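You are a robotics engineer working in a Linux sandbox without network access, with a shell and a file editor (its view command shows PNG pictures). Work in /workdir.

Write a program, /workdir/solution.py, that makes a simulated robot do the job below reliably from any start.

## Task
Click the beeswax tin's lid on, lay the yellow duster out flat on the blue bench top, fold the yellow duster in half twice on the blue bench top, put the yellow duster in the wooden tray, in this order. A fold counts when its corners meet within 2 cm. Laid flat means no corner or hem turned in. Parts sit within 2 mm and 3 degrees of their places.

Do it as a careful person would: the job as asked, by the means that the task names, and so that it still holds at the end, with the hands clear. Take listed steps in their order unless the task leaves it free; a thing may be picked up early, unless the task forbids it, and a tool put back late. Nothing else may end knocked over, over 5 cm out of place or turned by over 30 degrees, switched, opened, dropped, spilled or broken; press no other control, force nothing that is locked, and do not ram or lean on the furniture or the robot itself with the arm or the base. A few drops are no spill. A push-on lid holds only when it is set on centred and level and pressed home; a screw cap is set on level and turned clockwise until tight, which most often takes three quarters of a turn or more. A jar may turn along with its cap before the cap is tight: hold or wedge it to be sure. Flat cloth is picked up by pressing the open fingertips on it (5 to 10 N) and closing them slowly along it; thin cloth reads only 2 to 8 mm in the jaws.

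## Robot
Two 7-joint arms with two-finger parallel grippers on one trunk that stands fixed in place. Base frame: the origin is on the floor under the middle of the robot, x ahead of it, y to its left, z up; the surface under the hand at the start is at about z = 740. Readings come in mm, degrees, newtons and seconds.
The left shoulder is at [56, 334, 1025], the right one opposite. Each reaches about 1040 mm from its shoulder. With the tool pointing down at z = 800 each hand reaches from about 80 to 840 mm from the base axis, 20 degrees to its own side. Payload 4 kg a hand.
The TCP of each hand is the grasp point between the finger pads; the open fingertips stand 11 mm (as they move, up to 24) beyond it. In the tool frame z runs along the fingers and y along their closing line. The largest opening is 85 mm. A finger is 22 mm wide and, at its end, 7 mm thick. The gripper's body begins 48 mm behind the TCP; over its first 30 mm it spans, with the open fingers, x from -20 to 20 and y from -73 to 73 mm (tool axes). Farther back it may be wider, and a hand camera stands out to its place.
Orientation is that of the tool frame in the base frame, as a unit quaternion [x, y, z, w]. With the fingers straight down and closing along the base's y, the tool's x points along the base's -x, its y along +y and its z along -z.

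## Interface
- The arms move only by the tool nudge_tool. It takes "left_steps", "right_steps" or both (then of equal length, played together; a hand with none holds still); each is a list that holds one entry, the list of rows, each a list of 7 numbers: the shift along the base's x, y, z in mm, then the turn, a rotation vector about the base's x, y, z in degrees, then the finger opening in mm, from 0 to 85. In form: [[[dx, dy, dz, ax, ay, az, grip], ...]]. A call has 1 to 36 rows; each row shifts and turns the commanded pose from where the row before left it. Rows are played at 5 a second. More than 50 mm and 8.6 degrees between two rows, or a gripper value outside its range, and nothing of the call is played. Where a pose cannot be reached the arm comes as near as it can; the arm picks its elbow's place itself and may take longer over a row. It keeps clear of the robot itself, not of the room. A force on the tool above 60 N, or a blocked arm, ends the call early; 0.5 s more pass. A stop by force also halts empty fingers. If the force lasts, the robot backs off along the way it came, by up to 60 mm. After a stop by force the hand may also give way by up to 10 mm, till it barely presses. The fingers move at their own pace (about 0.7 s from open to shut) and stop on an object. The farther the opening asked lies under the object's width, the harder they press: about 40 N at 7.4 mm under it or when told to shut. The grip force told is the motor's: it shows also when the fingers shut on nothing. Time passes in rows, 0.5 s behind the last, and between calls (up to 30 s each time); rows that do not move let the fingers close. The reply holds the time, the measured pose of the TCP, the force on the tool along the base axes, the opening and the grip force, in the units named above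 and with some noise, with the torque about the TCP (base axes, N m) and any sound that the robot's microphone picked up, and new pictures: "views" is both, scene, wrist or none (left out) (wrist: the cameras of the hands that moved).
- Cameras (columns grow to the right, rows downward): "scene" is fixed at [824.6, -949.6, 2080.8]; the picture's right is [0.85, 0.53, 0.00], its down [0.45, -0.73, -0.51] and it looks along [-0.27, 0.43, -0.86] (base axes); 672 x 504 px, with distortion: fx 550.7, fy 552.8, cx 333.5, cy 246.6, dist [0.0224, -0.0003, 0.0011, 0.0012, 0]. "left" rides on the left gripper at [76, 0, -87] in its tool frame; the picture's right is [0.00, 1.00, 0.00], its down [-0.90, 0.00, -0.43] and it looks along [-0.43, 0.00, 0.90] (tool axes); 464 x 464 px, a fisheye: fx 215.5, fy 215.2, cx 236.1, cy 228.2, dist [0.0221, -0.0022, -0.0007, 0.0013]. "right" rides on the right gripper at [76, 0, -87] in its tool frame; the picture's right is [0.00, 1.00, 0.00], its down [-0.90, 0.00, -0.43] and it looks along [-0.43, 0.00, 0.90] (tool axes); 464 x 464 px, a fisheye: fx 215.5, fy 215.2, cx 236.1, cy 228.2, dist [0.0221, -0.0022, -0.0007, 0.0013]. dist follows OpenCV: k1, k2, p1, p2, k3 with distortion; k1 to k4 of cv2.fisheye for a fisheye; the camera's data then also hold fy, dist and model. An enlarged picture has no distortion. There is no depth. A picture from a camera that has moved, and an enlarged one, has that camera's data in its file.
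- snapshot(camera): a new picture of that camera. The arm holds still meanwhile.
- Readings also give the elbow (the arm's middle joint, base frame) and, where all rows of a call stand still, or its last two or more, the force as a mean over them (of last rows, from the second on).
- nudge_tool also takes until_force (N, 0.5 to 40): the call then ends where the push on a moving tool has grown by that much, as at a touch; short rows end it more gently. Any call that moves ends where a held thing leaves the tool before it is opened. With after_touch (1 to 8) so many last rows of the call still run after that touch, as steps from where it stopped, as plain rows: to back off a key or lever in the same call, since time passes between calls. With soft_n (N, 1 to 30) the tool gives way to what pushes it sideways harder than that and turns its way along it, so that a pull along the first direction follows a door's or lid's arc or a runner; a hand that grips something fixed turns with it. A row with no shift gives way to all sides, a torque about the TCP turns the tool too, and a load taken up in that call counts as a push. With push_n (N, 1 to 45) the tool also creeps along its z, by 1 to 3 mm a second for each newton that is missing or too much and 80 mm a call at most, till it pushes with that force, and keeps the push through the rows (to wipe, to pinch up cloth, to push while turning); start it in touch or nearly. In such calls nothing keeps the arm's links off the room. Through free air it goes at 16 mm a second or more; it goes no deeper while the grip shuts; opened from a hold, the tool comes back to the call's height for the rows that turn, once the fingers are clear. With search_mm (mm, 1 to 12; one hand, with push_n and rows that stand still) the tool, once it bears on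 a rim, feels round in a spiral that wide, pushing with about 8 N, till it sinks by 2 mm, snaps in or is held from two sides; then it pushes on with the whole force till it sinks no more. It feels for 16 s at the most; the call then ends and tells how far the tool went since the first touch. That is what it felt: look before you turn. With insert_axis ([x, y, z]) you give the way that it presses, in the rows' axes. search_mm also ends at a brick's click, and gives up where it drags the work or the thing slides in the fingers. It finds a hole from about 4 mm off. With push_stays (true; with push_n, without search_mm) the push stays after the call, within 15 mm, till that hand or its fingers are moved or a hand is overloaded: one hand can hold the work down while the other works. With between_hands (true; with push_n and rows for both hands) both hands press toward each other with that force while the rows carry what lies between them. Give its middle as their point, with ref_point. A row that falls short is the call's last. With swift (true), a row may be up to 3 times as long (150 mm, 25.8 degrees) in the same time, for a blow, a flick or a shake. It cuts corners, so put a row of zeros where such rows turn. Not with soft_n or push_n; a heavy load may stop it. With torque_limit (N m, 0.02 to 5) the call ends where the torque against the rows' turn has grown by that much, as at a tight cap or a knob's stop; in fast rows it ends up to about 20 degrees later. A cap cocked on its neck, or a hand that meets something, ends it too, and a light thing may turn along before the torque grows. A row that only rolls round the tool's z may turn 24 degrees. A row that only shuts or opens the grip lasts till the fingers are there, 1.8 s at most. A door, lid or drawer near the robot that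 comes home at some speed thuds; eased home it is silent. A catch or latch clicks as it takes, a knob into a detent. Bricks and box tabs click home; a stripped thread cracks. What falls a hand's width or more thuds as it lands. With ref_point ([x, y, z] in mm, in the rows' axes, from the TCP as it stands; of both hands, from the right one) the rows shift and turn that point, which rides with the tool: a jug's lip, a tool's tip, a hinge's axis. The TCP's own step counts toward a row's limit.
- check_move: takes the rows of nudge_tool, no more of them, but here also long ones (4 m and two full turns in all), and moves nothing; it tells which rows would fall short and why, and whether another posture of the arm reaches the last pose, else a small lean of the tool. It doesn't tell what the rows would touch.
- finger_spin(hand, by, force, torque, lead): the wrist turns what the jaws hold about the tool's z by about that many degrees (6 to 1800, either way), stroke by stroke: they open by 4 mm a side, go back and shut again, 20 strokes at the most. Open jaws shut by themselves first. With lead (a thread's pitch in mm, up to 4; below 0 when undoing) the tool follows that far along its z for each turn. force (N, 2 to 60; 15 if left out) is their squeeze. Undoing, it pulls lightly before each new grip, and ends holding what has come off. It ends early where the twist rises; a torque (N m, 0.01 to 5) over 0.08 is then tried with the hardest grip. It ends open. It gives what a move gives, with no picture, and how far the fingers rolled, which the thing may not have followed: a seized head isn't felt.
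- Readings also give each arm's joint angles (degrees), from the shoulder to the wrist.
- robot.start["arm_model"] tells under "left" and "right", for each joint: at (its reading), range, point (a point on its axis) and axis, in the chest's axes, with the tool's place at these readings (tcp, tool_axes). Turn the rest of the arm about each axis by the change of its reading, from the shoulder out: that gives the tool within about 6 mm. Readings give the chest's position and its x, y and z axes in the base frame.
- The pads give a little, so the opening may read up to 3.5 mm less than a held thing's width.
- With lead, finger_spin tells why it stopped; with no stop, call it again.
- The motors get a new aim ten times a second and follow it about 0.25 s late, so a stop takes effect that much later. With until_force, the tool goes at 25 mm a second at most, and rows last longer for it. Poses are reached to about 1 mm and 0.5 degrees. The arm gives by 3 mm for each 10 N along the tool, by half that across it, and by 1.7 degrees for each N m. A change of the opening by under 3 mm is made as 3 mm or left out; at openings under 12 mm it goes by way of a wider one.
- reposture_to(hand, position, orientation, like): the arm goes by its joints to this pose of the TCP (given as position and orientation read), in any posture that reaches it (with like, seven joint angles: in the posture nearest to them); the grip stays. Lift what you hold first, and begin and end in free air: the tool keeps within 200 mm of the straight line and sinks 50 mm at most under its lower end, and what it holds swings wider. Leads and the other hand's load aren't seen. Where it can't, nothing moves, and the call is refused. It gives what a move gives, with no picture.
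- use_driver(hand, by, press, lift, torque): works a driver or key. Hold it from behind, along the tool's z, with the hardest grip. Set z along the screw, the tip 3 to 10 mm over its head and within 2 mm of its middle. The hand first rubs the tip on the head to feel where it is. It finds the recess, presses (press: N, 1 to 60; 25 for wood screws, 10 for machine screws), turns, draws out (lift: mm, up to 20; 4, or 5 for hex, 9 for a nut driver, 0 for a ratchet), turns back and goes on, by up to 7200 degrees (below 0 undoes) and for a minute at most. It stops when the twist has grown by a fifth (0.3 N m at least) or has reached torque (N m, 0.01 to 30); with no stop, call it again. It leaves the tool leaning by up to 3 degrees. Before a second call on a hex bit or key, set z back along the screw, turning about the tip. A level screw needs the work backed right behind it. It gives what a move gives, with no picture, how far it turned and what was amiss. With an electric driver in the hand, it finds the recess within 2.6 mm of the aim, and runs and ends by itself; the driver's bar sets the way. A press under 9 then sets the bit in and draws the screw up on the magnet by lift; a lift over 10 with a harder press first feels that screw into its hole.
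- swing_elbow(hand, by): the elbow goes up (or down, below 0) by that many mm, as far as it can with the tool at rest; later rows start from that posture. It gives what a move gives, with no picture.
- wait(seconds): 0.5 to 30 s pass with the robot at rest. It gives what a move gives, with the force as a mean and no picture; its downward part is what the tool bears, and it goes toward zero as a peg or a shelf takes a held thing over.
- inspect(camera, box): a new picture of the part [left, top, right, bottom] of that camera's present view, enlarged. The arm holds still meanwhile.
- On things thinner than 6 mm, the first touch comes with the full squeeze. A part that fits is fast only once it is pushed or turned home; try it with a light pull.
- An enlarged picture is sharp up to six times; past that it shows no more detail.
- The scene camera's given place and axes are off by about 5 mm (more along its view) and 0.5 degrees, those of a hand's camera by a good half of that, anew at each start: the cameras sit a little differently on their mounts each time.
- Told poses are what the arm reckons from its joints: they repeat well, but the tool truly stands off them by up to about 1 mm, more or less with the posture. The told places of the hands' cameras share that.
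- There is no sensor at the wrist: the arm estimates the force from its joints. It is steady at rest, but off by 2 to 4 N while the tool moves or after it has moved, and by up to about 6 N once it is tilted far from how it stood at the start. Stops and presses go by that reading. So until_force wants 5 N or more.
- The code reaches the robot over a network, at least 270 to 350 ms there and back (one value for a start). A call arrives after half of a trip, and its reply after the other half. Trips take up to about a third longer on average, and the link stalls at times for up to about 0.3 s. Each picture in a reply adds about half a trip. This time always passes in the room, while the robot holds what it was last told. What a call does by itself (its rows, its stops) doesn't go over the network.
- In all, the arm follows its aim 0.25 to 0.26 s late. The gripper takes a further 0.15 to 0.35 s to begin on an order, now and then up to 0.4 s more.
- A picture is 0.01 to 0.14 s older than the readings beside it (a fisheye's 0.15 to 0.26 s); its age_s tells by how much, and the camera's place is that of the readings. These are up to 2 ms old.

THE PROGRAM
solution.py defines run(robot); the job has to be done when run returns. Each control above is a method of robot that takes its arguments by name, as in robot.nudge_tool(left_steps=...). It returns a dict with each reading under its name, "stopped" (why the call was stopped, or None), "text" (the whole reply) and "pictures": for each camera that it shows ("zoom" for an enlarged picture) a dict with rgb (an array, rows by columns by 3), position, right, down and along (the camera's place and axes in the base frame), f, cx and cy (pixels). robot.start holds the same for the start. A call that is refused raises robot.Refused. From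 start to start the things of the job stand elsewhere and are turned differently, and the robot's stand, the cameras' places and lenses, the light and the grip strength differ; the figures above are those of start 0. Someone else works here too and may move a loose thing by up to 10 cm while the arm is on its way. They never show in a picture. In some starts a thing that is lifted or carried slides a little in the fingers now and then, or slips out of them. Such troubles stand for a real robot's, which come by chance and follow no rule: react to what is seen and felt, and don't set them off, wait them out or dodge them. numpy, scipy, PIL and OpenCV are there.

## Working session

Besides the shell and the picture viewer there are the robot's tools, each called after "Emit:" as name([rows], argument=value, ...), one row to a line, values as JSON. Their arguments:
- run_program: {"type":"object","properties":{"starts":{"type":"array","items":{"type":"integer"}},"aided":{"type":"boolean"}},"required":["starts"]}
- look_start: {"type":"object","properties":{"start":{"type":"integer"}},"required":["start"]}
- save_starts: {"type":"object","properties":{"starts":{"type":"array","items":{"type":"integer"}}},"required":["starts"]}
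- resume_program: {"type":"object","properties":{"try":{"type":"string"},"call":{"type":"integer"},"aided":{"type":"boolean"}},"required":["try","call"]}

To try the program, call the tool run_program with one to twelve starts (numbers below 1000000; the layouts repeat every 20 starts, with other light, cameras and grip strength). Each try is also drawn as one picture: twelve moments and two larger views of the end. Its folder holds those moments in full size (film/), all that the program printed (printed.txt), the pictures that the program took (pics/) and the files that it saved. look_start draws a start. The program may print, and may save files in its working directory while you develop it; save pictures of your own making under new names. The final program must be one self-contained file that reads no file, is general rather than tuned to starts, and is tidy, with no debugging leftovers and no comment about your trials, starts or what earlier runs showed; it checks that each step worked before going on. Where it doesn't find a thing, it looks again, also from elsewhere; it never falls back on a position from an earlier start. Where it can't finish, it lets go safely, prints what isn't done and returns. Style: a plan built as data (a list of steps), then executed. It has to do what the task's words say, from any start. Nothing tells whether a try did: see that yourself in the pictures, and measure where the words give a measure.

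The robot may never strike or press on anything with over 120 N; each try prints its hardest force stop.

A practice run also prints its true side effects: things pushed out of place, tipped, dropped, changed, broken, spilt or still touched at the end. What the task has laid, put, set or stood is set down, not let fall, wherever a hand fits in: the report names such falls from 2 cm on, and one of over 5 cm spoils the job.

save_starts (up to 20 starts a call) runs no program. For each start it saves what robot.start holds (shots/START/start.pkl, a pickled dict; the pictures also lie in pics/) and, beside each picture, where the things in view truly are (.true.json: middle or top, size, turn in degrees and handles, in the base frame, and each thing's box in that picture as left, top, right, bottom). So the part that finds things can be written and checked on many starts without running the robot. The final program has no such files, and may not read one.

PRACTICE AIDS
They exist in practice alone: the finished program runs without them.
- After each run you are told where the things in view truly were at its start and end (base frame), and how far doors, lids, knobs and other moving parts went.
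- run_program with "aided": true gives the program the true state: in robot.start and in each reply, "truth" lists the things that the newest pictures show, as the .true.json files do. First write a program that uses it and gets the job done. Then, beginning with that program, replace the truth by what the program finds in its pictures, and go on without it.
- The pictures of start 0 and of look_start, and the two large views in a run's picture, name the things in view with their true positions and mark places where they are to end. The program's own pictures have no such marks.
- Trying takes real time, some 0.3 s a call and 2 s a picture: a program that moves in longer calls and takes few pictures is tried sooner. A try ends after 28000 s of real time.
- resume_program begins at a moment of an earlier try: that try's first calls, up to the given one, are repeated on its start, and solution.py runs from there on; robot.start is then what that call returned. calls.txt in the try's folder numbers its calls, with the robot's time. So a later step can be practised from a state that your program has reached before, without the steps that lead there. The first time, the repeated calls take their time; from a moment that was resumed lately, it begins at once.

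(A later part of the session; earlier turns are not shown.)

```bash
cd /workdir/dev; cat see.py
```

```text
class TopView:
    """Pictures redrawn, each over the one before, as a map of a level plane with columns along x and rows along y."""

    def __init__(self, pictures, low, high, step=1.0, height=0.0):
        self.low, self.step = np.asarray(low, float), step
        self.eye = np.asarray(pictures[0]["position"])
        self.points = np.dstack(np.meshgrid(*(np.arange(a, b, step) for a, b in zip(low, high))))
        plane = np.dstack([self.points, np.full(self.points.shape[:2], BENCH + height)])
        self.rgb = np.zeros(plane.shape, np.uint8)
        self.seen = np.zeros(plane.shape[:2], bool)
        for picture in pictures:
            pixels = project(picture, plane).astype(np.float32)
            seen = np.all((pixels > 1) & (pixels < np.subtract(picture["rgb"].shape[1::-1], 2)), axis=-1)
            if picture.get("model") == "fisheye":
                from_middle = pixels - [picture["cx"], picture["cy"]]
                seen &= (norm(from_middle) < 215) & (from_middle[..., 1] < 24)
            rgb = cv2.remap(cv2.GaussianBlur(picture["rgb"], (0, 0), 0.5), pixels, None, cv2.INTER_LINEAR)
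            shared = seen & self.seen
            gain = self.rgb[shared].sum(axis=0) / (rgb[shared].sum(axis=0) + 1.0) if shared.any() else 1.0
            self.rgb[seen] = np.clip(rgb[seen] * gain, 0, 255)
            self.seen |= seen
        hue, saturation, value = cv2.split(cv2.cvtColor(self.rgb, cv2.COLOR_RGB2HSV))
        self.blue = (hue > 82) & (hue < 118) & (saturation > 48) & (value > 25)
        self.yellow = (hue > 13) & (hue < 38) & (saturation > np.maximum(322 - 8.0 * hue, 85)) & (value > 40)
        red, green, blue = cv2.split(self.rgb.astype(np.float32))
        self.warmth = (red - blue) / (red + blue + 10) * (green > blue - 3)

    def place(self, pixels):
        return self.low + self.step * np.asarray(pixels, float)

    def read(self, layer, points):
        pixels = np.round((points - self.low) / self.step).astype(int)
        pixels = np.clip(pixels, 0, [layer.shape[1] - 1, layer.shape[0] - 1])
        return layer[pixels[..., 1], pixels[..., 0]]

    def depth(self, mask):
        """How far each place lies inside a mask."""
        return np.minimum(cv2.distanceTransform(mask.astype(np.uint8), cv2.DIST_L2, 5), 1e4) * self.step

    def grown(self, mask, by):
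        return self.depth(~mask) <= by if by > 0 else self.depth(mask) > -by

    def behind_tin(self, place):
        """The part of the bench that the shut tin hides."""
        top = place + (place - self.eye[:2]) * SHUT_TIN / (self.eye[2] - BENCH - SHUT_TIN)
        return (norm(self.points - place) < 31) | (norm(self.points - top) < 36)

    def cloth(self, bench):
        """The duster's mask (the largest yellow patch on the bench, with its hem) and how much of the hem's red shows."""
        possible = bench.inside(self.points) > -25
        if bench.tin is not None:
            possible &= ~self.behind_tin(bench.tin)
        solid = self.grown(self.grown(self.yellow & possible, -3), 3)
        body = largest(self.grown(solid, 7)) & solid
        around = self.grown(body, 22) & ~self.grown(body, 9) & self.seen
        if not body.any() or not around.any():
            return body, body
        if self.blue[around].mean() > 0.25:
            around &= self.blue
        yellow, ground = np.median(self.rgb[body], axis=0), np.median(self.rgb[around], axis=0)
        shares = self.rgb @ np.linalg.pinv([yellow, ground, yellow * HEM_TINT])
        shares /= np.maximum(shares.sum(axis=-1, keepdims=True), 0.2)
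        coloured = (shares[..., 1] < 0.5) & (shares[..., 0] + shares[..., 2] > 0.3)
        mask = filled(largest(self.grown(body, 11) & coloured & possible))
        return mask, mask * shares[..., 2]


def white_balance(picture):
    """The gains that give the bench top, the bluest large thing ahead of the hand, its own colour."""
    view = TopView([picture], (450, -500), (800, 500), 6.0)
    colours = view.rgb[view.seen & (view.rgb.max(axis=-1) > 50)] + 1.0
    blueness = colours[:, 2] / colours[:, 0]
    gains = BENCH_TINT / np.median(colours[blueness >= 0.88 * np.percentile(blueness, 90)], axis=0)
    return gains / gains[:2].min()


def largest(mask):
    count, labels, stats, _ = cv2.connectedComponentsWithStats(mask.astype(np.uint8))
    return labels == 1 + np.argmax(stats[1:, cv2.CC_STAT_AREA]) if count > 1 else mask


def contours(mask):
    found, _ = cv2.findContours(mask.astype(np.uint8), cv2.RETR_EXTERNAL, cv2.CHAIN_APPROX_NONE)
    return [contour[:, 0] for contour in found]


def filled(mask):
    return cv2.fillPoly(np.zeros(mask.shape, np.uint8), contours(mask), 1) > 0 if mask.any() else mask


Disc = namedtuple("Disc", "place lettered")


def find_discs(picture, bench, around, height, reach=320.0):
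    """The round, warm-coloured tops in view, the nearest first: the tin's plain wax and the lid's lettered label."""
    view = TopView([picture], around - reach, around + reach, 1.5, height)
    warm = filled((view.warmth > 0.1) & (bench.inside(view.points) > -25))
    depth = view.depth(warm)
    peaks, count = ndimage.label((depth == ndimage.maximum_filter(depth, 27)) & (depth > 18) & (depth < 34))
    value = view.rgb.max(axis=-1)
    print_shade = cv2.morphologyEx(value, cv2.MORPH_BLACKHAT, np.ones((9, 9), np.uint8)) / (value + 1.0)
    circle = heading(np.arange(0, 360, 10)).T
    discs = []
    for label in range(1, count + 1):
        place = view.points[peaks == label].mean(axis=0)
        ring = place + circle * (depth[peaks == label].max() + 11)
        if view.read(view.seen & ~warm, ring).mean() > 0.72 and all(norm(place - disc.place) > 30 for disc in discs):
            discs.append(Disc(place, bool(np.percentile(print_shade[norm(view.points - place) < 16], 90) > 0.13)))
    return sorted(discs, key=lambda disc: norm(disc.place - around))


def disc_middle(picture, near, height):
    """The exact middle of a warm-coloured top, from a circle fitted to its edge."""
    view = TopView([picture], near - 42, near + 42, 0.25, height)
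    level = np.median(view.warmth[norm(view.points - near) < 15])
    top = filled(largest(view.grown(view.grown(view.warmth > max(level / 2, 0.05), -2), 2)))
    if top.sum() * view.step ** 2 < 1000:
        raise Setback("the tin or its lid is not where it was seen")
    edge = view.place(contours(top)[0]) - near
    fits = np.ones(len(edge), bool)
    for _ in range(6):
        solution = np.linalg.lstsq(np.c_[2 * edge[fits], np.ones(fits.sum())], norm(edge[fits]) ** 2, rcond=None)[0]
        miss = abs(norm(edge - solution[:2]) - np.sqrt(solution[2] + solution[:2] @ solution[:2]))
        fits = miss <= max(np.percentile(miss, 70), 0.3)
    return near + solution[:2]


Tray = namedtuple("Tray", "centre yaw match")


def find_tray(picture, around):
    """The square that best has wood just inside its edge and blue bench just outside."""
    view = TopView([picture], around - 300, around + 300, 3.0, TRAY_RIM)
    contrast = (view.seen & (view.warmth > 0.03)).astype(np.float32) - (view.seen & view.blue)
    offsets = np.dstack(np.meshgrid(*[np.arange(-62, 63) * view.step] * 2))
    trays = []
    for yaw in range(-44, 46, 2):
        beyond = np.maximum(abs(offsets @ heading(yaw)), abs(offsets @ heading(yaw + 90))) - TRAY / 2
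        rim = -np.sign(beyond) * (abs(beyond) < 12)
        match = cv2.filter2D(contrast, -1, rim / abs(rim).sum(), borderType=cv2.BORDER_CONSTANT)
        _, best, _, pixel = cv2.minMaxLoc(match)
        trays.append(Tray(view.place(pixel), yaw, best))
    return max(trays, key=lambda tray: tray.match)


Edge = namedtuple("Edge", "middle inward length hemmed")
Hem = namedtuple("Hem", "points cornered")  # the points run with the cloth on their left; is each end a corner?


class Duster:
    """The duster as one view from above shows it. Its outline runs anticlockwise."""

    SPACING = 4.0

    def __init__(self, view, bench):
        self.view = view
        self.mask, tint = view.cloth(bench)
        self.red = tint > 0.3
        self.area = self.mask.sum() * view.step ** 2
        if self.area < 8000:
            raise Setback("the duster is not in view")
        self.centre = view.points[self.mask].mean(axis=0)
        self.depth = view.depth(self.mask)
        contour = ndimage.gaussian_filter1d(view.place(contours(self.mask)[0][::-1]), 1.5, axis=0, mode="wrap")
        travel = np.r_[0, np.cumsum(norm(np.diff(contour, axis=0)))]
        self.outline = contour[np.searchsorted(travel, np.arange(0, travel[-1], self.SPACING))]
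        self.hemmed = ndimage.median_filter(view.read(view.grown(self.red, 4.5), self.outline), 5, mode="wrap")
        self.inner_hem = self.red & view.grown(self.mask, -11)
        self.redness = cv2.GaussianBlur(np.clip(4 * tint - 0.5, 0, 1), (0, 0), 1.5 / view.step)

    def angles(self, reach):
        """The inner angle at each point of the outline, and the direction that halves it."""
        ahead, behind = (np.roll(self.outline, shift, axis=0) - self.outline for shift in (-reach, reach))
        ahead, behind = (np.degrees(np.arctan2(way[:, 1], way[:, 0])) for way in (ahead, behind))
        inner = (behind - ahead) % 360
        return inner, ahead + inner / 2

    def rays(self, points, azimuths, length):
        """How red it is at steps along rays from points."""
        steps = heading(azimuths).T[:, None] * np.linspace(3, length, 8)[:, None]
        return self.view.read(self.redness, points[..., None, None, :] + steps)

    def hem_corners(self):
        """Where two hems meet square: the place and the hems' azimuths, with the cloth between them anticlockwise."""
        points = self.view.points[self.redness > 0.4]
        reds = np.sort(self.rays(points, np.arange(0, 360, 10), 26), axis=-1)
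        arms = reds[..., :3].mean(axis=-1) - 0.8 * np.roll(reds[..., 1:7].mean(axis=-1), 18, axis=1)
        scores = np.stack([np.minimum(arms, np.roll(arms, -gap, axis=1)) for gap in range(7, 12)], axis=-1)
        found = []
        while scores.size and scores.max() > 0.3:
            index, first, gap = np.unravel_index(scores.argmax(), scores.shape)
            point, legs = points[index], np.array([first, first + 7 + gap]) * 10.0
            scores[norm(points - point) < 20] = 0
            outer, inner = sorted(self.view.read(self.depth, point + heading(legs).T * 24))
            doubles_back = self.view.read(self.depth, point) < 8 and outer < 7 and inner > 14
            if self.view.read(self.mask, point + heading(legs.mean()) * 20) and not doubles_back:
                found.append((point, legs))
        return found

    def trace(self, point, way):
        """Follow a hem for as long as it runs on without a bend."""
        points, ways = [point], [way]
        turns = np.arange(-21, 22, 7)
        while len(points) < 90:
            scores = self.rays(points[-1], ways[-1] + turns, 12).mean(axis=-1) - 0.002 * abs(turns)
            way = ways[-1] + turns[np.argmax(scores)]
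            if scores.max() < 0.25 or abs(way - np.median(ways[-16:])) > 36 or abs(way - np.median(ways[:10])) > 55:
                break
            points.append(points[-1] + self.SPACING * heading(way))
            ways.append(way)
        return points

    def hems(self):
        """The lengths of hem of which it is plain on which side their cloth lies."""
        runs = []
        for point, (first, second) in self.hem_corners:
            runs += [self.trace(point, first), self.trace(point, second)[::-1]]
        angles, inward = self.angles(5)
        for index in np.flatnonzero(self.hemmed & (abs(angles - 180) < 15))[::3]:
            point = self.outline[index] + heading(inward[index]) * 2
            if all(norm(run - point).min() > 8 for run in runs):
                runs.append(self.trace(point, inward[index] + 90)[:0:-1] + self.trace(point, inward[index] - 90))
        hems = []
        for run in sorted(map(np.array, runs), key=len, reverse=True):
            if len(run) > 20 and all(norm(hem.points - run[len(run) // 2]).min() > 6 for hem in hems):
                near = [[point for point, _ in self.hem_corners if norm(point - end) < 14] for end in run[[0, -1]]]
                run[[0, -1]] = [points[0] if points else end for points, end in zip(near, run[[0, -1]])]
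                hems.append(Hem(run, [bool(points) for points in near]))
        return hems

    def seams(self):
        """Where one layer ends on another, as a line of hem or of shadow shows."""
        green = cv2.GaussianBlur(self.view.rgb[..., 1].astype(np.float32), (0, 0), 1.0)
        dark = cv2.morphologyEx(green, cv2.MORPH_BLACKHAT, np.ones((13, 13), np.uint8))
        return (self.red | (dark > 0.16 * (green + dark + 1))) & self.view.grown(self.mask, -7)

    def doubt(self, bite):
        """How much speaks against a bite taking just one layer: seams between the fingers, or a fold close by."""
        patch = bite.span(3, 24)[:, None] + np.outer(np.linspace(-11, 11, 7), across(bite.way))
        crossed = self.view.read(self.seams, patch[3:]).any(axis=0).mean()
        folds = self.outline[~self.hemmed]
        from_fold = norm(bite.span()[:, None] - folds).min(initial=99.0)
        return 90 * crossed + 300 * (1 - self.view.read(self.mask, patch[4:]).mean()) + 1.6 * max(45 - from_fold, 0)

    def tips(self):
        """Places that may be corners: each with its way inward and the chance that it is one."""
        angles, halfway = self.angles(9)
        tips = [(point, heading(legs.mean()), 1.0 if self.view.read(self.depth, point) < 12 else 0.55)
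                for point, legs in self.hem_corners]
        for index in np.flatnonzero((angles == ndimage.minimum_filter1d(angles, 13, mode="wrap")) & (angles < 150)):
            hems = sum(self.hemmed.take(index + side * np.arange(2, 11), mode="wrap").mean() > 0.7 for side in (1, -1))
            chance = np.interp(angles[index], *[([0, 150], [0, 0]), ([65, 85], [0.6, 0.2]), ([110, 150], [0.85, 0.2])][hems])
            if all(norm(point - self.outline[index]) > 16 for point, _ in self.hem_corners):
                tips.append((self.outline[index], heading(halfway[index]), chance))
        return tips

    def corners(self):
        """The four corners of the rectangle that the outline comes nearest to, anticlockwise."""
        box = cv2.boxPoints(cv2.minAreaRect(self.outline.astype(np.float32)))
        box = box[np.argsort([azimuth(corner - self.centre) for corner in box])]
        return np.array([self.outline[np.argmax(self.outline @ unit(unit(corner - box[i - 1]) + unit(corner - box[i - 3])))]
                         for i, corner in enumerate(box)])

    def edges(self):
        """The sides between those corners, each as the line that its middle part follows."""
        corners = self.corners()
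        edges = []
        for first, second in zip(corners, np.roll(corners, -1, axis=0)):
            middle, along, length = (first + second) / 2, unit(second - first), norm(second - first)
            ahead, inward = (self.outline - middle) @ along, (self.outline - middle) @ across(along)
            on_edge = (abs(inward) < 25) & (abs(ahead) < 0.4 * length)
            slope, offset = np.polyfit(ahead[on_edge], inward[on_edge], 1) if on_edge.sum() > 5 else (0.0, 0.0)
            edges.append(Edge(middle + across(along) * offset, unit(across(along) - along * slope), length,
                              self.hemmed[on_edge].sum() / max(on_edge.sum(), 1)))
        return edges

    def full_corners(self):
        """Where those lines meet, which is where the corners would be if they lay out flat."""
        edges = self.edges()
        return np.array([np.linalg.lstsq([a.inward, b.inward], [a.inward @ a.middle, b.inward @ b.middle], rcond=None)[0]
                         for a, b in zip(edges, edges[1:] + edges[:1])])

    def worst_corner(self):
        """By how much the cloth falls short of such a place at most, and that place."""
        return max(((norm(self.outline - corner).min(), corner) for corner in self.full_corners()), key=lambda entry: entry[0])

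    def chord(self, point, way):
        """Where a line through a point enters the duster and where it leaves."""
        line = point + np.outer(np.arange(-380.0, 380.0), way)
        return line[np.flatnonzero(self.view.read(self.mask, line))[[0, -1]]]

    def flaps(self, least=10.0):
        """Hem that lies turned in on top: for each piece, its innermost point and the edge next to that."""
        depth = self.depth * self.red
        labels, count = ndimage.label(depth > least)
        found = []
        for label in range(1, count + 1):
            if (labels == label).sum() * self.view.step ** 2 > 15:
                tip = self.view.points[ndimage.maximum_position(depth, labels, label)]
                found.append((tip, self.outline[np.argmin(norm(self.outline - tip))]))
        return sorted(found, key=lambda flap: -norm(flap[0] - flap[1]))

    def is_rectangle(self, length, width, short_by, long_by):
        corners = self.corners()
        sides = np.sort(norm(corners - np.roll(corners, 1, axis=0))) - [width, width, length, length]
        diagonals = norm(corners[:2] - corners[2:]) - np.hypot(length, width)
        return (-short_by < sides.min() and sides.max() < long_by and diagonals.min() > -1.3 * short_by
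                and self.area > (length - short_by / 2) * (width - short_by / 2))

    def corner_spread(self):
        """How far apart the corners of a twice folded duster lie. Across each of the two open sides it counts
        the hems that show, and that a layer which is too long must have a partner which is too short."""
        edges = self.edges()
        last = max(range(4), key=lambda i: edges[i - 1].hemmed + edges[i].hemmed)
        spreads = []
        for side, beside in ((last, last - 1), (last - 1, last)):
            axes = np.array([edges[side].inward, edges[beside].inward]).T
            outline, red = self.outline @ axes, self.view.points[self.red] @ axes
            origin = outline.min(axis=0)
            outline, red = outline - origin, red - origin
            near = outline[(outline[:, 1] < 60) & (outline[:, 0] < 60), 0].min(initial=60.0)
            hems = red[(abs(red[:, 1] - 42) < 10) & (red[:, 0] < 75), 0]
            far = outline[(abs(outline[:, 1] - 42) < 25) & (outline[:, 0] > 100), 0]
            if len(hems) < 20 or len(far) == 0:
                return np.inf
            spreads.append(max(np.percentile(hems, 97) - near - 4, 2 * (np.median(far) - near - 170), 0))
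        return norm(spreads)

    def overhangs(self, bench):
        """Whether it lies open with one hem hanging over the bench's front edge."""
        ys = self.outline[self.outline[:, 0] < bench.front + 10, 1]
        return self.area > 0.55 * DUSTER ** 2 and len(ys) > 0 and np.ptp(ys) > 220

    def is_packet(self):
        return 0.85 * np.prod(cv2.minAreaRect(self.outline.astype(np.float32))[1]) < self.area < 0.6 * DUSTER ** 2

    def lies_in(self, tray):
        return max(abs((self.outline - tray.centre) @ heading(tray.yaw + turn)).max() for turn in (0, 90)) < TRAY / 2 - 3

    def lies_open(self):
        return self.is_rectangle(DUSTER, DUSTER, 10, 25) and self.hemmed.mean() > 0.96 and not self.flaps(11)

    def folded_once(self):
        return self.is_rectangle(DUSTER, DUSTER / 2, 25, 22) and not self.flaps(16)

    def folded_twice(self):
        return self.is_rectangle(DUSTER / 2, DUSTER / 2, 30, 28)


class Bench:
    """A map of where the bench top is bare, kept up from the pictures of the hand cameras."""

    LOW, HIGH, STEP = (150.0, -800.0), (1110.0, 800.0), 4.0

    def __init__(self, pictures):
        views = [TopView([picture], self.LOW, self.HIGH, self.STEP) for picture in pictures]
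        top = np.any([view.blue & view.seen for view in views], axis=0)
        top = largest(top) & views[0].grown(views[0].grown(top, -6), 6)
        if top.sum() * self.STEP ** 2 < 100000:
            raise Setback("the bench top is not in view")
        x, y = views[0].points[..., 0], views[0].points[..., 1]
        self.front = float(np.percentile(x[0, top.argmax(axis=1)][top.sum(axis=1) > 20], 45))
        self.ends = np.percentile(y[top & (x < self.front + 300)], [0.2, 99.8])
        self.tin = None
        self.bare = abs(y - self.ends.mean()) < 290
        for picture in pictures:
            self.update(picture)

    def spot(self, back, aside):
        """The place that lies so far back from the middle of the front edge, and so far to the left."""
        return np.array([self.front + back, self.ends.mean() + aside])

    def inside(self, points):
        """How far points lie inside the bench top's edges."""
        x, y = points[..., 0], points[..., 1]
        return np.min([x - self.front, self.front + BENCH_DEPTH - x, y - self.ends[0], self.ends[1] - y], axis=0)

    def update(self, picture):
        if self.tin is not None:
            discs = find_discs(picture, self, self.tin, SHUT_TIN, 170.0)
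            self.tin = next((disc.place for disc in discs if disc.lettered), self.tin)
        view = self.view = TopView([picture], self.LOW, self.HIGH, self.STEP)
        cloth = view.cloth(self)[0]
        fresh = view.seen & ~view.grown(cloth, 8) if cloth.sum() * self.STEP ** 2 > 8000 else view.seen
        self.bare[fresh] = view.grown(view.grown(view.blue, 8), -8)[fresh]
        self.bare |= view.seen & ~fresh & ~view.grown(view.grown(~self.bare, -45), 70)
        free = self.bare | (self.inside(view.points) < 12)
        if self.tin is not None:
            free &= norm(view.points - self.tin) > 32
        self.distances = view.depth(free)

    def room(self, points):
        """How far points lie from the other things on the bench."""
        return self.view.read(self.distances, points)

    def clearance(self, points):
        """How far points lie from those things and from the edges."""
        return np.minimum(self.room(points), self.inside(points))
```

```bash
cd /workdir/dev; cat plan.py
```

```text
# ---------------------------------------------------------------- planning the duster's moves

class Bite(namedtuple("Bite", "point way opening lead slant", defaults=[50.0, 0.5, 0.0])):
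    """A pinch whose jaws shut along `way` and meet at `point`. With a lead of 0 both fingers sweep alike;
    with 0.5 the hand goes along, so that the inner finger rests and only the outer one sweeps.
    Fingers that slant in towards the other hand press with their corners, which takes a lower layer along."""

    def middle(self):
        return self.point - self.way * self.opening * self.lead

    def span(self, beyond=0.0, count=6):
        return self.middle() + np.outer(np.linspace(-1, 1, count), self.way * (self.opening / 2 + beyond))


class Carry:
    """One or two bites and the way that they go. On the way they turn by `turn`. Two hands end side by side,
    with the jaws shutting along x: `width` apart, or else just as they began."""

    def __init__(self, bites, turn, width=None):
        self.bites, self.turn, self.width = bites, turn, width
        self.origin = np.mean([bite.point for bite in bites.values()], axis=0)
        self.offsets = {hand: bite.point - self.origin for hand, bite in bites.items()}
        self.turns = {hand: turn + ((90 - azimuth(bite.way) - turn) % 180 - 90) * (len(bites) > 1)
                      for hand, bite in bites.items()}
        self.poses = side_by_side({hand: self.first_poses(hand) for hand in bites})
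        self.route = []     # the hands' poses, one dict after the other
        self.hung = None    # the place and height to which they first rise
        self.goal = None    # where the duster's middle will be
        self.ahead = None   # the direction of the last drag

    def first_poses(self, hand):
        bite = self.bites[hand]
        poses = level_poses(hand, above(bite.middle(), 4 - 0.0014 * bite.opening ** 2),
                            yaw_for(hand, bite.middle(), bite.way, self.turns[hand]))
        return [pose for pose in poses if not bite.slant or -pose.lean @ unit(self.offsets[hand]) > bite.slant - 1]

    def poses_at(self, middle, height, share=1.0, lean=(0.0, 0.0)):
        """The hands' poses round a point, with a share of the turn made."""
        poses = {}
        for hand, offset in self.offsets.items():
            slant = self.bites[hand].slant
            reach, way = norm(offset) + CREEP * slant, heading(azimuth(offset) + self.turn * share)
            if self.width:
                reach += (self.width / 2 - reach) * share
                slant = splay(reach)
            tip = above(middle + way * reach, height + 0.19 * slant)
            yaw = np.clip(self.poses[hand].yaw + self.turns[hand] * share, outward(hand, tip) - 140, outward(hand, tip) + 140)
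            poses[hand] = free_pose(hand, tip, yaw, lean - slant * way)
        return poses

    def go(self, *point, **options):
        self.route.append(self.poses_at(*point, **options))

    def rise(self, start, heights):
        """Lift the cloth off the bench, and only then take it aside and turn it."""
        for height, share in zip(heights, (0.0, 0.1, 0.55, 1.0)):
            self.go(self.origin + (start - self.origin) * share, height, share)
        self.hung = start, heights[-1]

    def comb(self, bench, y, hanging):
        """Dip the hanging cloth behind the bench's front edge and pull it up over it,
        which strokes its lower corners out straight."""
        for back, height in ((-32, hanging + 40), (-32, max(hanging - 100, 55)), (22, max(hanging - 110, 48))):
            self.go(np.array([bench.front + back, y]), height, lean=(-18.0, 0.0))

    def land(self, end, ahead, trailing, floor=0.0):
        """End the drag with the wrists ahead of the fingertips, so that the pinched ridge will tip over forward."""
        self.ahead, self.goal = ahead, end - ahead * trailing
        self.go(end - ahead * 20, floor + 32, lean=ahead * -18.0)
        self.go(end, floor + LANDING, lean=ahead * -22.0)
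        return self


def lay_places(bench, travel, length, width, lead, farthest=740.0):
    """End points for a drag along `travel`, each with the cost of the strip of bench that it covers."""
    ends = np.mgrid[270:800:10, -420:421:10].reshape(2, -1).T.astype(float)
    back, side = (a.ravel() for a in np.meshgrid(np.linspace(-lead, length - lead, 13), np.linspace(-0.5, 0.5, 9)))
    way = heading(travel)
    spots = ends[:, None] - np.outer(back, way) + np.outer(side * width, across(way))
    x, y = spots[..., 0], abs(spots[..., 1] + 20)
    room = bench.room(spots)
    cramped = np.maximum(45 - room, 0) ** 2 + 4000 * (room < 6) + 2 * np.maximum(28 - bench.inside(spots), 0) ** 2
    remote = 0.01 * np.maximum(y - 170, 0) ** 2 + 0.1 * np.maximum(np.maximum(x - farthest, 350 - x), 0) ** 2
    return ends, (cramped + remote).mean(axis=1) + 0.25 * cramped.max(axis=1)


def lane(bench):
    """The y of the clearest strip for the open duster, from the bench's front edge back."""
    ys = np.arange(-260.0, 161.0, 5.0)
    strip = np.mgrid[10:431:20, -DUSTER / 2:DUSTER / 2 + 1:15].reshape(2, -1).T + [bench.front, 0]
    cramped = np.maximum(60 - bench.room(strip + np.outer(ys, [0, 1])[:, None]), 0) ** 2
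    return ys[np.argmin(cramped.mean(axis=1) + cramped.max(axis=1) + 0.01 * (ys + 40) ** 2)]


# -------- spreading

def hem_pairs(duster, bench):
    """Pairs of bites on one hem, each with how promising it is and the length of hem between them."""
    for hem in duster.hems():
        along = np.r_[0, np.cumsum(norm(np.diff(hem.points, axis=0)))]
        choices = []
        for index in range(4, len(along) - 4):
            way = across(unit(hem.points[index + 4] - hem.points[index - 4]))
            bite = Bite(hem.points[index] + way * 57, way)
            if min(along[index], along[-1] - along[index]) > 19 and bench.clearance(bite.span(4)).min() > 15:
                at_corner = np.dot(hem.cornered, [along[index] < 40, along[-1] - along[index] < 40])
                choices.append((along[index], 70 * at_corner - duster.doubt(bite), bite))
        pairs = [(b[0] - a[0] + a[1] + b[1], a, b) for a, b in itertools.combinations(choices, 2)
                 if min(b[0] - a[0], norm(a[2].point - b[2].point)) > NARROWEST and a[2].way @ b[2].way > 0.4]
        if pairs:
            promise, first, second = max(pairs, key=lambda pair: pair[0])
            hidden = max(DUSTER - 6 - along[-1], 0) if all(hem.cornered) and along[-1] > 285 else 0
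            yield promise, (first[2], second[2]), second[0] - first[0] + hidden - 3


def tip_bites(duster, bench, used, opening):
    """For each place that may be a corner, the bites that would take it, each with its worth and the best first."""
    for point, inward, chance in duster.tips():
        size = opening if duster.view.read(duster.depth, point) < 12 else SHALLOW
        worth = 100 * chance - 70 * sum(norm(point - place) < 70 for place in used)
        bites = []
        for swing in (0, 40, -40, 80, -80):
            way = heading(azimuth(inward) + swing)
            bite = Bite(point + inward * (27 + abs(swing) / 8) + way * size / 2, way, size)
            if bench.clearance(bite.span(4)).min() > 15:
                bites.append((worth - 0.3 * duster.doubt(bite) - 0.4 * abs(swing), bite))
        if bites:
            yield sorted(bites, key=lambda entry: -entry[0])


def tip_pairs(duster, tips):
    """Pairs of bites at two such places. Those with the duster's middle between them tend to be opposite corners."""
    for (first, a), (second, b) in itertools.combinations([bites[0] for bites in tips], 2):
        width = norm(a.point - b.point)
        if NARROWEST < width < WIDEST + 40:
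            opposite = max(80 - norm((a.point + b.point) / 2 - duster.centre), 0) * (width / 260) ** 2
            yield 50 + first + second + 0.25 * min(width, 220) - opposite, (a, b), width


def hang_carries(bench, y, bites, width, nearly_open):
    """Ways for both hands to hang the duster up between them."""
    start = np.array([min(bench.front + 465, 880) if nearly_open and width > WHOLE_HEM else bench.front + 100, y])
    height = 350 + max(WIDEST - width, 0) * 0.35
    for left, right in sorted((bites, bites[::-1]), key=lambda pair: pair[1].point[1] - pair[0].point[1]):
        carry = Carry({"left": left, "right": right}, wrap(90 - azimuth(left.point - right.point)), width)
        if abs(carry.turn) < 110 and carry.poses:
            carry.rise(start, (60, 230, height, height))
            yield carry


def lay_back(carry, bench, y):
    """Draw the hanging duster in over the front edge, which leaves its lower hem in full view."""
    end = np.array([min(bench.front + 420, 760), y])
    carry.comb(bench, y, 290)
    carry.go(end - [60, 0], 65)
    carry.land(end, heading(0), 110)


def lay_forward(carry, bench, y):
    """Draw the hanging duster down towards the robot until the held hem is past the front edge,
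    where it can hang out its creases."""
    end = np.array([bench.front - 15, y])
    for back, height, lean in ((min(480, 880 - end[0]), 335, 0), (285, 260, 0), (60, 60, -18), (0, LANDING, -18)):
        carry.go(end + [back, 0], height, lean=(lean, 0.0))
    carry.ahead, carry.goal = heading(180), end + [130, 0]


def draw_in(duster, bench):
    """Both hands press on the far corners and slide the overhanging duster back onto the bench."""
    inner = duster.view.points[duster.depth > 30]
    shift = np.array([bench.front + DUSTER + 30 - np.percentile(duster.outline[:, 0], 90), 0.0])
    carry = Carry({hand: Bite(inner[np.argmax(inner @ [1, side])] + shift + [0, 2 * side], heading(90), 30.0, 0.0)
                   for hand, side in SIDE.items()}, 0.0)
    if carry.poses:
        carry.route, carry.goal = [carry.poses], np.array([bench.front + 30 + DUSTER / 2, duster.centre[1]])
        carry.poses = {hand: pose.shifted(-np.r_[shift + [0, 2 * SIDE[hand]], 0]) for hand, pose in carry.poses.items()}
        yield carry


def corner_strokes(duster):
    """For each diagonal, the poses in which both hands come down, skim outwards to its corners and press them."""
    corners = duster.full_corners()
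    for pair in (corners[0::2], corners[1::2]):
        stroke = []
        for inset, height in ((60, 110), (60, 35), (60, 6), (11, 6), (10, -2)):
            tips = (above(end + unit(duster.centre - end) * inset, height) for end in sorted(pair, key=lambda end: -end[1]))
            poses = {hand: free_pose(hand, tip, outward(hand, tip)) for hand, tip in zip(HANDS, tips)}
            stroke.append({hand: pose.shifted(UP * 0.19 * norm(pose.lean)) for hand, pose in poses.items()})
        yield stroke


def single_carries(bench, bite, flip):
    """Ways for one hand to hang the duster up by one point and draw it out long on the bench."""
    for hand in sorted(HANDS, key=lambda hand: -SIDE[hand] * bite.point[1]):
        options = []
        for travel in range(0, 360, 15):
            ends, costs = lay_places(bench, travel, 470, 220, 75)
            starts = ends - heading(travel) * 480
            far = norm(starts - SHOULDER[hand][:2])
            fits = ((far > 340) & (far < 850) & (norm(ends - SHOULDER[hand][:2]) < 740) & (SIDE[hand] * starts[:, 1] > -220)
                    & (starts[:, 0] > max(bench.front, 300)) & (starts[:, 0] < bench.front + BENCH_DEPTH - 20))
            turn = wrap(travel + 180 * (not flip) - azimuth(bite.way))
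            costs = costs + 120 * heading(travel)[0] ** 2 + 2 * max(abs(turn) - 110, 0) + 1e4 * ~fits
            options.append((costs.min(), heading(travel), turn, ends[np.argmin(costs)]))
        _, way, turn, end = min(options, key=lambda option: option[0])
        carry = Carry({hand: bite}, turn)
        if carry.poses:
            carry.rise(end - way * 480, (80, 300, 450, 480))
            carry.go(end - way * 50, 60)
            yield carry.land(end, way, 170)


# -------- folding

def fold_carries(duster, bench, ends, opening, grips, goal):
    """Ways to lay two opposite edges on each other: both hands pinch the line midway between them near its ends,
    hang both halves from it and draw them down one on the other. `grips` holds the inset and the slant
    for an end that is a fold and for one that is a hem."""
    way = unit(ends[0].inward - ends[1].inward)
    bites = []
    for end, inward in zip(duster.chord((ends[0].middle + ends[1].middle) / 2, across(way)), (across(way), -across(way))):
        inset, slant = grips[int(duster.hemmed[norm(duster.outline - end) < 40].mean() > 0.5)]
        bites.append(Bite(end + inward * inset, way, opening, 0.0, slant))
    hanging = DUSTER / 2 + 9 - opening / 2
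    for left, right in sorted((bites, bites[::-1]), key=lambda pair: (pair[1].point - pair[0].point) @ [-0.3, 1.0]):
        carry = Carry({"left": left, "right": right}, wrap(90 - azimuth(left.point - right.point)))
        if abs(carry.turn) < 125 and carry.poses:
            carry.rise(np.array([bench.front + 80, goal[1]]), (100, hanging + 40, hanging + 45, hanging + 45))
            carry.comb(bench, goal[1], hanging)
            yield carry.land(goal + [hanging - 92, 0], heading(0), hanging - 92)


def first_folds(duster, bench):
    edges, goal = duster.edges(), np.array([max(bench.front + 145, 440), lane(bench)])
    for ends in sorted((edges[0::2], edges[1::2]), key=lambda ends: -abs(ends[0].inward[0])):
        yield from fold_carries(duster, bench, ends, 50.0, [(24, 0), (24, 0)], goal)


def second_folds(duster, bench):
    edges, goal = duster.edges(), np.array([bench.front + 140, min(lane(bench) + 40, 30)])
    ends = min(edges[0::2], edges[1::2], key=lambda ends: ends[0].length + ends[1].length)
    yield from fold_carries(duster, bench, ends, 78.0, [(23, 0), (40, 30)], goal)


def tray_carries(duster, tray):
    """The right hand ploughs up a folded side, with all four layers in it, and tows the duster in over the tray's rim."""
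    way = heading(tray.yaw - 90)
    folds = sorted(duster.edges(), key=lambda edge: edge.hemmed)[:2]
    fold = min(folds, key=lambda edge: edge.inward[0])
    first, last = duster.chord(fold.middle, fold.inward)
    bite = Bite(first + fold.inward * 74, fold.inward, 80.0)
    carry = Carry({"right": bite}, wrap(azimuth(way) - azimuth(-fold.inward)))
    if carry.poses:
        gate = tray.centre - way * (TRAY / 2 + 50)
        for part, height, share in ((0.0, 30, 0.0), (0.35, 34, 0.5), (0.7, 52, 0.85), (1.0, 85, 1.0)):
            carry.go(bite.point + (gate - bite.point) * part, height, share)
        carry.go(tray.centre - way * 80, 85)
        beyond = norm(last - first) / 2 - 54
        yield carry.land(tray.centre + way * beyond, way, beyond, TRAY_FLOOR + 4)
```

```bash
cd /workdir/dev; sed -n 1,420p job.py
```

```text
# ---------------------------------------------------------------- the robot at its bench

class Station(Arms):
    """The arms with their cameras, and what these have seen of the bench."""

    def __init__(self, robot):
        super().__init__(robot)
        self.bench = None
        self.camera_error = {}
        self.gains = {hand: np.ones(3) for hand in HANDS}

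    def corrected(self, hand, picture):
        error = self.pose(hand).rotation().apply(self.camera_error.get(hand, np.zeros(3)))
        rgb = np.clip(picture["rgb"] * self.gains[hand], 0, 255).astype(np.uint8)
        return dict(picture, rgb=rgb, position=picture["position"] - error)

    def snapshot(self, hand):
        return self.corrected(hand, self.call("snapshot", camera=hand)["pictures"][hand])

    def enlarge(self, hand, picture, points):
        pixels = project(picture, points)
        middle, half = (pixels.max(axis=0) + pixels.min(axis=0)) / 2, np.ptp(pixels, axis=0).max() / 2 + 2
        box = np.clip([*(middle - half), *(middle + half)], 0, len(picture["rgb"]) - 1)
        return self.corrected(hand, self.call("inspect", camera=hand, box=[int(edge) for edge in box])["pictures"]["zoom"])

    def view_from(self, hand, pose):
        """A picture from a pose, with the other hand out of the way."""
        self.move({hand: [pose], other(hand): [parked(other(hand))]}, 300, 16)
        return self.snapshot(hand)

    def reposture(self, hand, pose):
        self.call("reposture_to", hand=hand, position=pose.tcp().tolist(), orientation=pose.rotation().as_quat().tolist(), like=POSTURE)

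    def unwind(self):
        """Bring back an arm whose joints have crept towards their ends."""
        for hand in HANDS:
            first, _, third = self.state[hand + "_joint angles"][:3]
            if abs(first) > 100 or abs(third) > 65:
                self.move({hand: [parked(hand)] for hand in HANDS}, 300, 16)
                self.reposture(hand, parked(hand))

    def overview(self, hand, place):
        self.opening[hand] = 85.0
        self.unwind()
        picture = self.view_from(hand, look_pose(hand, place, 300.0))
        self.bench.update(picture)
        return picture

    def survey(self, _):
        """Bring both arms to a posture with room for the wrists, and map the bench."""
        for hand, y in (("left", 380.0), ("right", -300.0)):
            self.reposture(hand, Pose(np.array([350.0, y, 1010.0]), 0.0, np.zeros(2)))
            self.gains[hand] *= white_balance(self.snapshot(hand))
        self.bench = Bench([self.snapshot(hand) for hand in HANDS])
        self.overview("right", self.bench.spot(280, 0))

    def calibrate(self, hand, place, height, locate):
        """Find how a camera sits on its mount: its error turns with the hand, while a thing stays put."""
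        if hand in self.camera_error:
            return
        axes, places = [], []
        for turn in (85, 0, -85):
            places.append(locate(self.view_from(hand, look_pose(hand, place, height, [turn]))))
            axes.append(np.c_[np.eye(2), self.pose(hand).rotation().as_matrix()[:2, :2]])
        solution = np.linalg.lstsq(np.vstack(axes), np.ravel(places), rcond=None)[0]
        if abs(np.vstack(axes) @ solution - np.ravel(places)).max() > 1.5:
            raise Setback("something moved while the camera was being checked")
        self.camera_error[hand] = np.r_[solution[2:], 0.0]

    def make_safe(self):
        """Set down whatever is held, on the bench, and lift the open hands."""
        holding = [hand for hand in HANDS if self.opening[hand] < self.gap(hand) - 1.5]
        if holding and max(self.height(hand) for hand in holding) > 20:
            now = {hand: self.pose(hand) for hand in holding}
            middle = np.mean([pose.tip[:2] for pose in now.values()], axis=0)
            spots = middle + np.mgrid[-400:401:20, -400:401:20].reshape(2, -1).T
            spot = min(spots, key=lambda spot: norm(spot - middle) + 20 * sum(
                max(70 - self.bench.clearance(pose.tip[:2] + spot - middle), 0) for pose in now.values()))
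            now = {hand: pose.shifted(np.r_[spot - middle, max(BENCH + 45 - pose.tip[2], 0)]) for hand, pose in now.items()}
            self.play(self.rows({hand: [pose] for hand, pose in now.items()}, 120.0, 8.0))
            self.lower({hand: free_pose(hand, above(pose.tip, 0), pose.yaw) for hand, pose in now.items()})
        for hand in holding:
            self.stay([hand], 1, min(self.gap(hand) + 25, 85.0))
        low = [hand for hand in HANDS if self.height(hand) < 120]
        if low:
            self.lift(low, 110)


class Tin:
    """The beeswax tin and its lid; the left hand's work."""

    HAND = "left"

    def __init__(self, station):
        self.station = station
        self.shut = False

    def look(self):
        """The places of the tin and the lid, unless the tin is shut."""
        station, found = self.station, {}
        for back, aside in ((140, 330), (200, 160), (140, 470), (330, 330), (200, -100)):
            if self.shut or len(found) == 2:
                return found
            spot = station.bench.spot(back, aside)
            for disc in find_discs(station.overview(self.HAND, spot), station.bench, spot, (LID + TIN) / 2, 420.0):
                found.setdefault("lid" if disc.lettered else "tin", disc.place)
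        return found

    def middle(self, picture, near, height):
        box = [above(near + heading(angle) * 38, height) for angle in range(0, 360, 45)]
        return disc_middle(self.station.enlarge(self.HAND, picture, np.array(box)), near, height)

    def pick_out(self, picture, near, height, lettered):
        for disc in find_discs(picture, self.station.bench, near, height, 160.0):
            if disc.lettered == lettered:
                return disc.place
        raise Setback("the tin or its lid is not where it was seen")

    def sight(self, place, height, lettered):
        """The exact middle of the lid or the tin, seen from close above, and the picture."""
        for _ in range(4):
            picture = self.station.view_from(self.HAND, look_pose(self.HAND, place, height + 15))
            place, aimed = self.pick_out(picture, place, height, lettered), place
            if norm(place - aimed) < 5:
                return self.middle(picture, place, height), picture
        raise Setback("the tin or its lid does not stay put")

    def upright(self, place, height):
        return Pose(above(place, height), self.station.pose(self.HAND).yaw, np.zeros(2))

    def seat(self, picture):
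        """Where the lid seems to sit in the jaws, in the hand's own axes."""
        pose = self.station.pose(self.HAND)
        offset = self.middle(picture, pose.tip[:2], pose.tip[2] - BENCH + LID + 1) - pose.tip[:2]
        return pose.rotation().inv().apply(np.r_[offset, 0.0])

    def take_lid(self, place, top):
        station, hand = self.station, self.HAND
        station.opening[hand] = 78.0
        station.move({hand: [self.upright(place, top + 15)]})
        station.lower({hand: self.upright(place, top - LID - 1)})
        if station.height(hand) > top - LID + 1:
            raise Setback("the fingers met something on their way to the lid")
        station.stay([hand], 2, 50.0)
        if not 55 < station.gap(hand) < 64:
            raise Setback("the jaws missed the lid")

    def set_lid(self, place):
        station, hand = self.station, self.HAND
        station.sounds = ""
        station.move({hand: [self.upright(place, TIN + 14)]})
        station.move({hand: [self.upright(place, TIN + 7)]}, 60)
        station.lower({hand: self.upright(place, TIN - 14)}, 6.0)
        station.stay([hand], 8, push_n=20)
        station.stay([hand], 1, 74.0)
        station.lift([hand], 35)

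    def press_home(self, place):
        """Press the lid's middle with the shut fingertips; returns how high its top then is."""
        station, hand = self.station, self.HAND
        station.opening[hand] = 0.0
        station.move({hand: [self.upright(station.pose(hand).tip, 52), self.upright(place, 52)]}, 60)
        station.lower({hand: self.upright(place, SHUT_TIN - 5)}, 6.0)
        station.stay([hand], 10, push_n=36)
        top = station.height(hand)
        station.lift([hand], 35)
        station.opening[hand] = 85.0
        return top

    def close(self, found):
        station, hand = self.station, self.HAND
        if "lid" not in found:
            raise Setback("the lid is nowhere to be seen")
        if "tin" in found:
            station.calibrate(hand, found["lid"], 120.0, lambda picture: self.middle(
                picture, self.pick_out(picture, found["lid"], LID, True), LID))
            self.take_lid(self.sight(found["lid"], LID, True)[0], LID)
            seat = self.seat(station.snapshot(hand))
            station.lift([hand], 40)
            tin, picture = self.sight(found["tin"], TIN, False)
            if norm(self.seat(picture) - seat) > 4 or station.gap(hand) < 55:
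                raise Setback("the lid slid in the jaws")
            self.set_lid(tin)
            found["lid"] = tin
        lid = self.sight(found["lid"], SHUT_TIN + 4, True)[0]
        top = self.press_home(lid)
        if -2 < top - SHUT_TIN < (1.8 if "snap" in station.sounds else 0.9):
            self.shut, station.bench.tin = True, lid
        elif top > SHUT_TIN:
            self.take_lid(self.sight(lid, top, True)[0], top)
            station.lift([hand], 15)
            raise Setback("the lid did not go home")


class Laundry:
    """The duster, from its heap to the tray."""

    def __init__(self, station):
        self.station = station
        self.place = None       # where the duster was last seen or laid
        self.seen = None        # how it looked, as long as it has not been touched since
        self.picture = None     # the whole picture that showed it
        self.tray = None
        self.used = []          # places where it has just been held
        self.shares = []        # how open it was before each move towards flat
        self.last = None        # "slid in" or "smoothed", if that was the last move
        self.chance = np.random.default_rng(0)

    # -------- looking

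    def search(self):
        bench = self.station.bench
        spots = [bench.spot(back, aside) for back, aside in ((150, 0), (330, 0), (200, -330), (200, 330), (40, 0))]
        for spot in spots if self.place is None else [self.place] + spots:
            hand = "left" if spot[1] > -240 else "right"
            picture = self.station.overview(hand, spot)
            with contextlib.suppress(Setback):
                return hand, spot, picture, Duster(TopView([picture], spot - 450, spot + 450, 2.0), bench)
        raise Lost("the duster is nowhere to be seen")

    def look(self):
        """The duster as it lies now, seen from straight above."""
        station = self.station
        if self.seen is not None:
            return self.seen
        for _ in range(3):
            hand, spot, picture, rough = self.search()
            self.place = (rough.outline.min(axis=0) + rough.outline.max(axis=0)) / 2
            if norm(self.place - spot) < 80:
                break
        count = 1 if np.ptp(rough.outline, axis=0).max() < 260 else 4
        spots = rough.view.points[rough.view.grown(rough.mask, 16)]
        sector = (np.degrees(np.arctan2(*(spots - self.place).T[::-1])) - station.pose(hand).yaw) % 360 * count // 360
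        pictures = [station.enlarge(hand, picture, np.c_[part, np.full(len(part), BENCH)])
                    for part in (spots[sector == index] for index in range(count)) if len(part) > 50]
        self.picture = picture
        self.seen = Duster(TopView([picture] + pictures, spots.min(axis=0) - 35, spots.max(axis=0) + 35), station.bench)
        return self.seen

    def has_moved(self, duster, hand):
        """Whether a hand that hovers over the duster sees it lie otherwise than it was seen."""
        before = duster.view
        now = TopView([self.station.snapshot(hand)], before.low, before.points[-1, -1] + before.step / 2, before.step)
        near = now.seen & (norm(now.points - now.eye[:2]) < 170)
        gone = now.blue & before.grown(duster.mask, -12)
        come = now.yellow & before.blue & ~before.grown(duster.mask, 30)
        return (near & (gone | come)).sum() * now.step ** 2 > 500

    def find_tray(self):
        station = self.station
        spots = [station.bench.spot(back, aside) for back, aside in ((150, -390), (250, -300), (150, -480))]
        for spot in spots if self.tray is None else [self.tray.centre] + spots:
            tray = find_tray(station.overview("right", spot), spot)
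            if tray.match > 0.55:
                self.tray = tray
                return tray
        raise Setback("the tray is nowhere to be seen")

    def is_flat(self, duster):
        return self.last == "smoothed" and duster.lies_open() and duster.worst_corner()[0] < 9

    def is_folded(self, duster, spread=SPREAD_ON_BENCH):
        return duster.folded_twice() and (duster.corner_spread() < spread or self.station.state["time"] > PATIENCE)

    def is_put_away(self, duster):
        tray = find_tray(self.picture, duster.centre)
        return tray.match > 0.45 and duster.lies_in(tray) and self.is_folded(duster, SPREAD_IN_TRAY)

    # -------- handling

    def first_possible(self, carries):
        self.seen = None
        for carry in itertools.islice(carries, 14):
            route = [{hand: pose.shifted(UP * 90) for hand, pose in carry.poses.items()}, carry.poses, *carry.route]
            if self.station.can_move({hand: [poses.get(hand, parked(hand)) for poses in route] for hand in HANDS}):
                return carry
        raise Setback("the hands cannot get at the duster")

    def press_on(self, carry, duster):
        """Bring the open fingertips down on the duster, making sure that it still lies as it was seen."""
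        station, poses = self.station, carry.poses
        station.opening.update({hand: bite.opening for hand, bite in carry.bites.items()})
        paths = {hand: [poses[hand].shifted(UP * by) if hand in poses else parked(hand) for by in (90, 36)] for hand in HANDS}
        station.move(paths, [300, 200], 16)
        if duster.area > 0.6 * DUSTER ** 2 or duster.is_packet():
            if any(self.has_moved(duster, hand) for hand in poses):
                raise Setback("the duster has been moved")
        station.lower(poses, 10.0)
        station.stay(poses, 5, push_n=PRESS)
        if max(station.height(hand) for hand in poses) > 22:
            raise Setback("something hard lies under the fingers")

    def pinch(self, carry, duster, thickest=26.0, firm=False):
        """Press the open fingertips on the cloth and close them along it. Jaws that have stopped early
        shut once more, just clear of the bench."""
        station, bites = self.station, carry.bites
        self.press_on(carry, duster)
        station.opening.update(dict.fromkeys(bites, 0.0))
        station.play({hand: [[*(bite.way * bite.opening * bite.lead * share), 0.1 * sway, 0, 0, 0, 0]
                             for share, sway in ((0.35, 1), (0.35, -1), (0.2, 1), (0.08, -1), (0.02, 1), (0, -1))]
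                      for hand, bite in bites.items()}, push_n=PRESS)
        if max(station.gap(hand) for hand in bites) > 20:
            station.stay(bites, 4, push_n=PRESS)
        station.play({hand: [[0, 0, 4 + 0.3 * PRESS, 0, 0, 0, 0], [0] * 7] for hand in bites})
        for _ in range(2):
            weak = [hand for hand in bites if station.squeeze(hand) < max(8, 0.8 * station.strongest * firm)]
            if weak:
                station.opening.update({hand: max(station.gap(hand) + 0.5, 4.0) for hand in weak})
                station.stay(weak)
                station.stay(weak, 1, 0.0)
        if not all(1.0 < station.gap(hand) < thickest for hand in bites):
            station.opening.update({hand: station.gap(hand) + 25 for hand in bites})
            station.stay(bites)
            raise Setback("the pinch did not take the cloth well")

    def follow(self, route):
        """Carry cloth along a route. If a hand loses its hold, the rest is set down without leaving the bench."""
        station, lead = self.station, next(iter(route[0]))
        for _ in range(5):
            if min(station.gap(hand) for hand in route[0]) < 1.0:
                route = [poses for poses in route[:-1] if poses[lead].tip[0] > station.bench.front + 40] + route[-1:]
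            corners = [station.pose(lead).tip] + [poses[lead].tip for poses in route]
            reply = station.play(station.rows({hand: [poses[hand] for poses in route] for hand in route[0]}, 180.0, 12.0))
            if "left the tool" not in (reply["stopped"] or ""):
                break
            here = station.pose(lead).tip
            route = route[np.argmin([norm(here - a) + norm(here - b) - norm(a - b) for a, b in zip(corners, corners[1:])]):]
        if reply["stopped"]:
            raise Setback(reply["stopped"])

    def stretch(self, carry):
        """Draw the hands apart until the cloth between them is taut; returns whether it became so."""
        station = self.station
        carry.width = WIDEST
        station.play(station.rows({hand: [pose] for hand, pose in carry.poses_at(*carry.hung).items()}, 12.0, 8.0), until_force=6.0)
        width = norm(station.pose("left").tip - station.pose("right").tip)
        carry.width = max(width - 10, NARROWEST)
        return width < WIDEST - 4

    def set_down(self, carry):
        """Follow the route, then open the fingers and draw them off forward, so that the ridge between them lies down."""
        station = self.station
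        self.place, self.used = carry.goal, [pose.tip[:2] for pose in carry.route[-1].values()]
        self.follow(carry.route)
        station.opening.update({hand: station.gap(hand) + 20 for hand in carry.bites})
        station.stay(carry.bites)
        station.move({hand: [station.pose(hand).shifted(np.r_[carry.ahead * 34, 10])] for hand in carry.bites}, 80)
        station.lift(carry.bites)

    # -------- the steps

    def spreading_carries(self, duster, y):
        """Carries that open the duster further, the most promising first. The longer it has not opened, the more they vary."""
        bench, share = self.station.bench, duster.area / DUSTER ** 2
        self.shares.append(share)
        gains = np.diff(np.maximum.accumulate(self.shares), prepend=0) > 0.03
        stale = len(gains) - 1 - np.flatnonzero(gains)[-1]
        tips = list(tip_bites(duster, bench, self.used, SHALLOW if stale % 2 else 46.0))
        dog_eared = self.last and duster.hemmed.mean() > 0.92 and stale % 3 < 2
        pairs = []
        for promise, bites, width in [*hem_pairs(duster, bench), *tip_pairs(duster, tips)] if share > 0.33 else []:
            if dog_eared and min(norm(bite.point - duster.worst_corner()[1]) for bite in bites) < 120:
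                promise += 220 * (width > WHOLE_HEM)
            pairs.append((promise + 12 * min(stale, 4) * self.chance.normal(), bites, width))
        for promise, bites, width in sorted(pairs, key=lambda pair: -pair[0])[:7]:
            if promise > 110 + 15 * (stale % 4) * (share < 0.75):
                yield from hang_carries(bench, y, bites, width, share > NEARLY_OPEN)
        flip = share > 0.4 and duster.inner_hem.sum() < 250
        singles = sorted(itertools.chain(*tips), key=lambda entry: -entry[0] - 0.4 * norm(entry[1].point - duster.centre))
        middle = duster.view.points[ndimage.maximum_position(duster.depth)]
        for bite in [bite for _, bite in singles[:4]] + [Bite(middle, heading(90), 44.0, 0.0)]:
            yield from single_carries(bench, bite, flip)

    def slide_in(self, duster):
        station = self.station
        carry = self.first_possible(draw_in(duster, station.bench))
        self.press_on(carry, duster)
        self.place, self.last = carry.goal, "slid in"
        paths = {hand: [station.pose(hand).shifted(pose.tip - carry.poses[hand].tip)] for hand, pose in carry.route[0].items()}
        station.play(station.rows(paths, 60.0, 8.0), push_n=5)
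        station.lift(carry.bites)

    def smooth(self, duster):
        """Lay down any corner that stands up, which does not show from above."""
        station = self.station
        self.seen, self.last = None, "smoothed"
        station.opening.update(dict.fromkeys(HANDS, 14.0))
        for high, low, *skim in corner_strokes(duster):
            station.move({hand: [high[hand], low[hand]] for hand in HANDS}, [300, 200], 16)
            for poses in skim:
                station.lower(poses)
            station.stay(HANDS, 3, push_n=PRESS)
            station.lift(HANDS)

    def spread(self, duster):
        """One move towards a flat duster."""
        bench, y = self.station.bench, lane(self.station.bench)
        if duster.overhangs(bench) and self.last != "slid in":
            return self.slide_in(duster)
        if duster.lies_open() and self.last != "smoothed":
            return self.smooth(duster)
        carry = self.first_possible(self.spreading_carries(duster, y))
        self.used += [bite.point for bite in carry.bites.values()]
        self.last = None
        self.pinch(carry, duster)
        if len(carry.bites) == 2:
            self.follow(carry.route)
            taut = self.stretch(carry) if carry.width < WIDEST - 25 else carry.width < WIDEST + 8
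            square = taut and carry.width > WHOLE_HEM and duster.area > NEARLY_OPEN * DUSTER ** 2
            carry.route = [carry.poses_at(*carry.hung)]
            (lay_forward if square else lay_back)(carry, bench, y)
        self.set_down(carry)

    def fold(self, duster, carries, **grip):
        self.shares, self.last = [], None
        carry = self.first_possible(carries(duster, self.station.bench))
        self.pinch(carry, duster, **grip)
        self.set_down(carry)

    def fold_once(self, duster):
```

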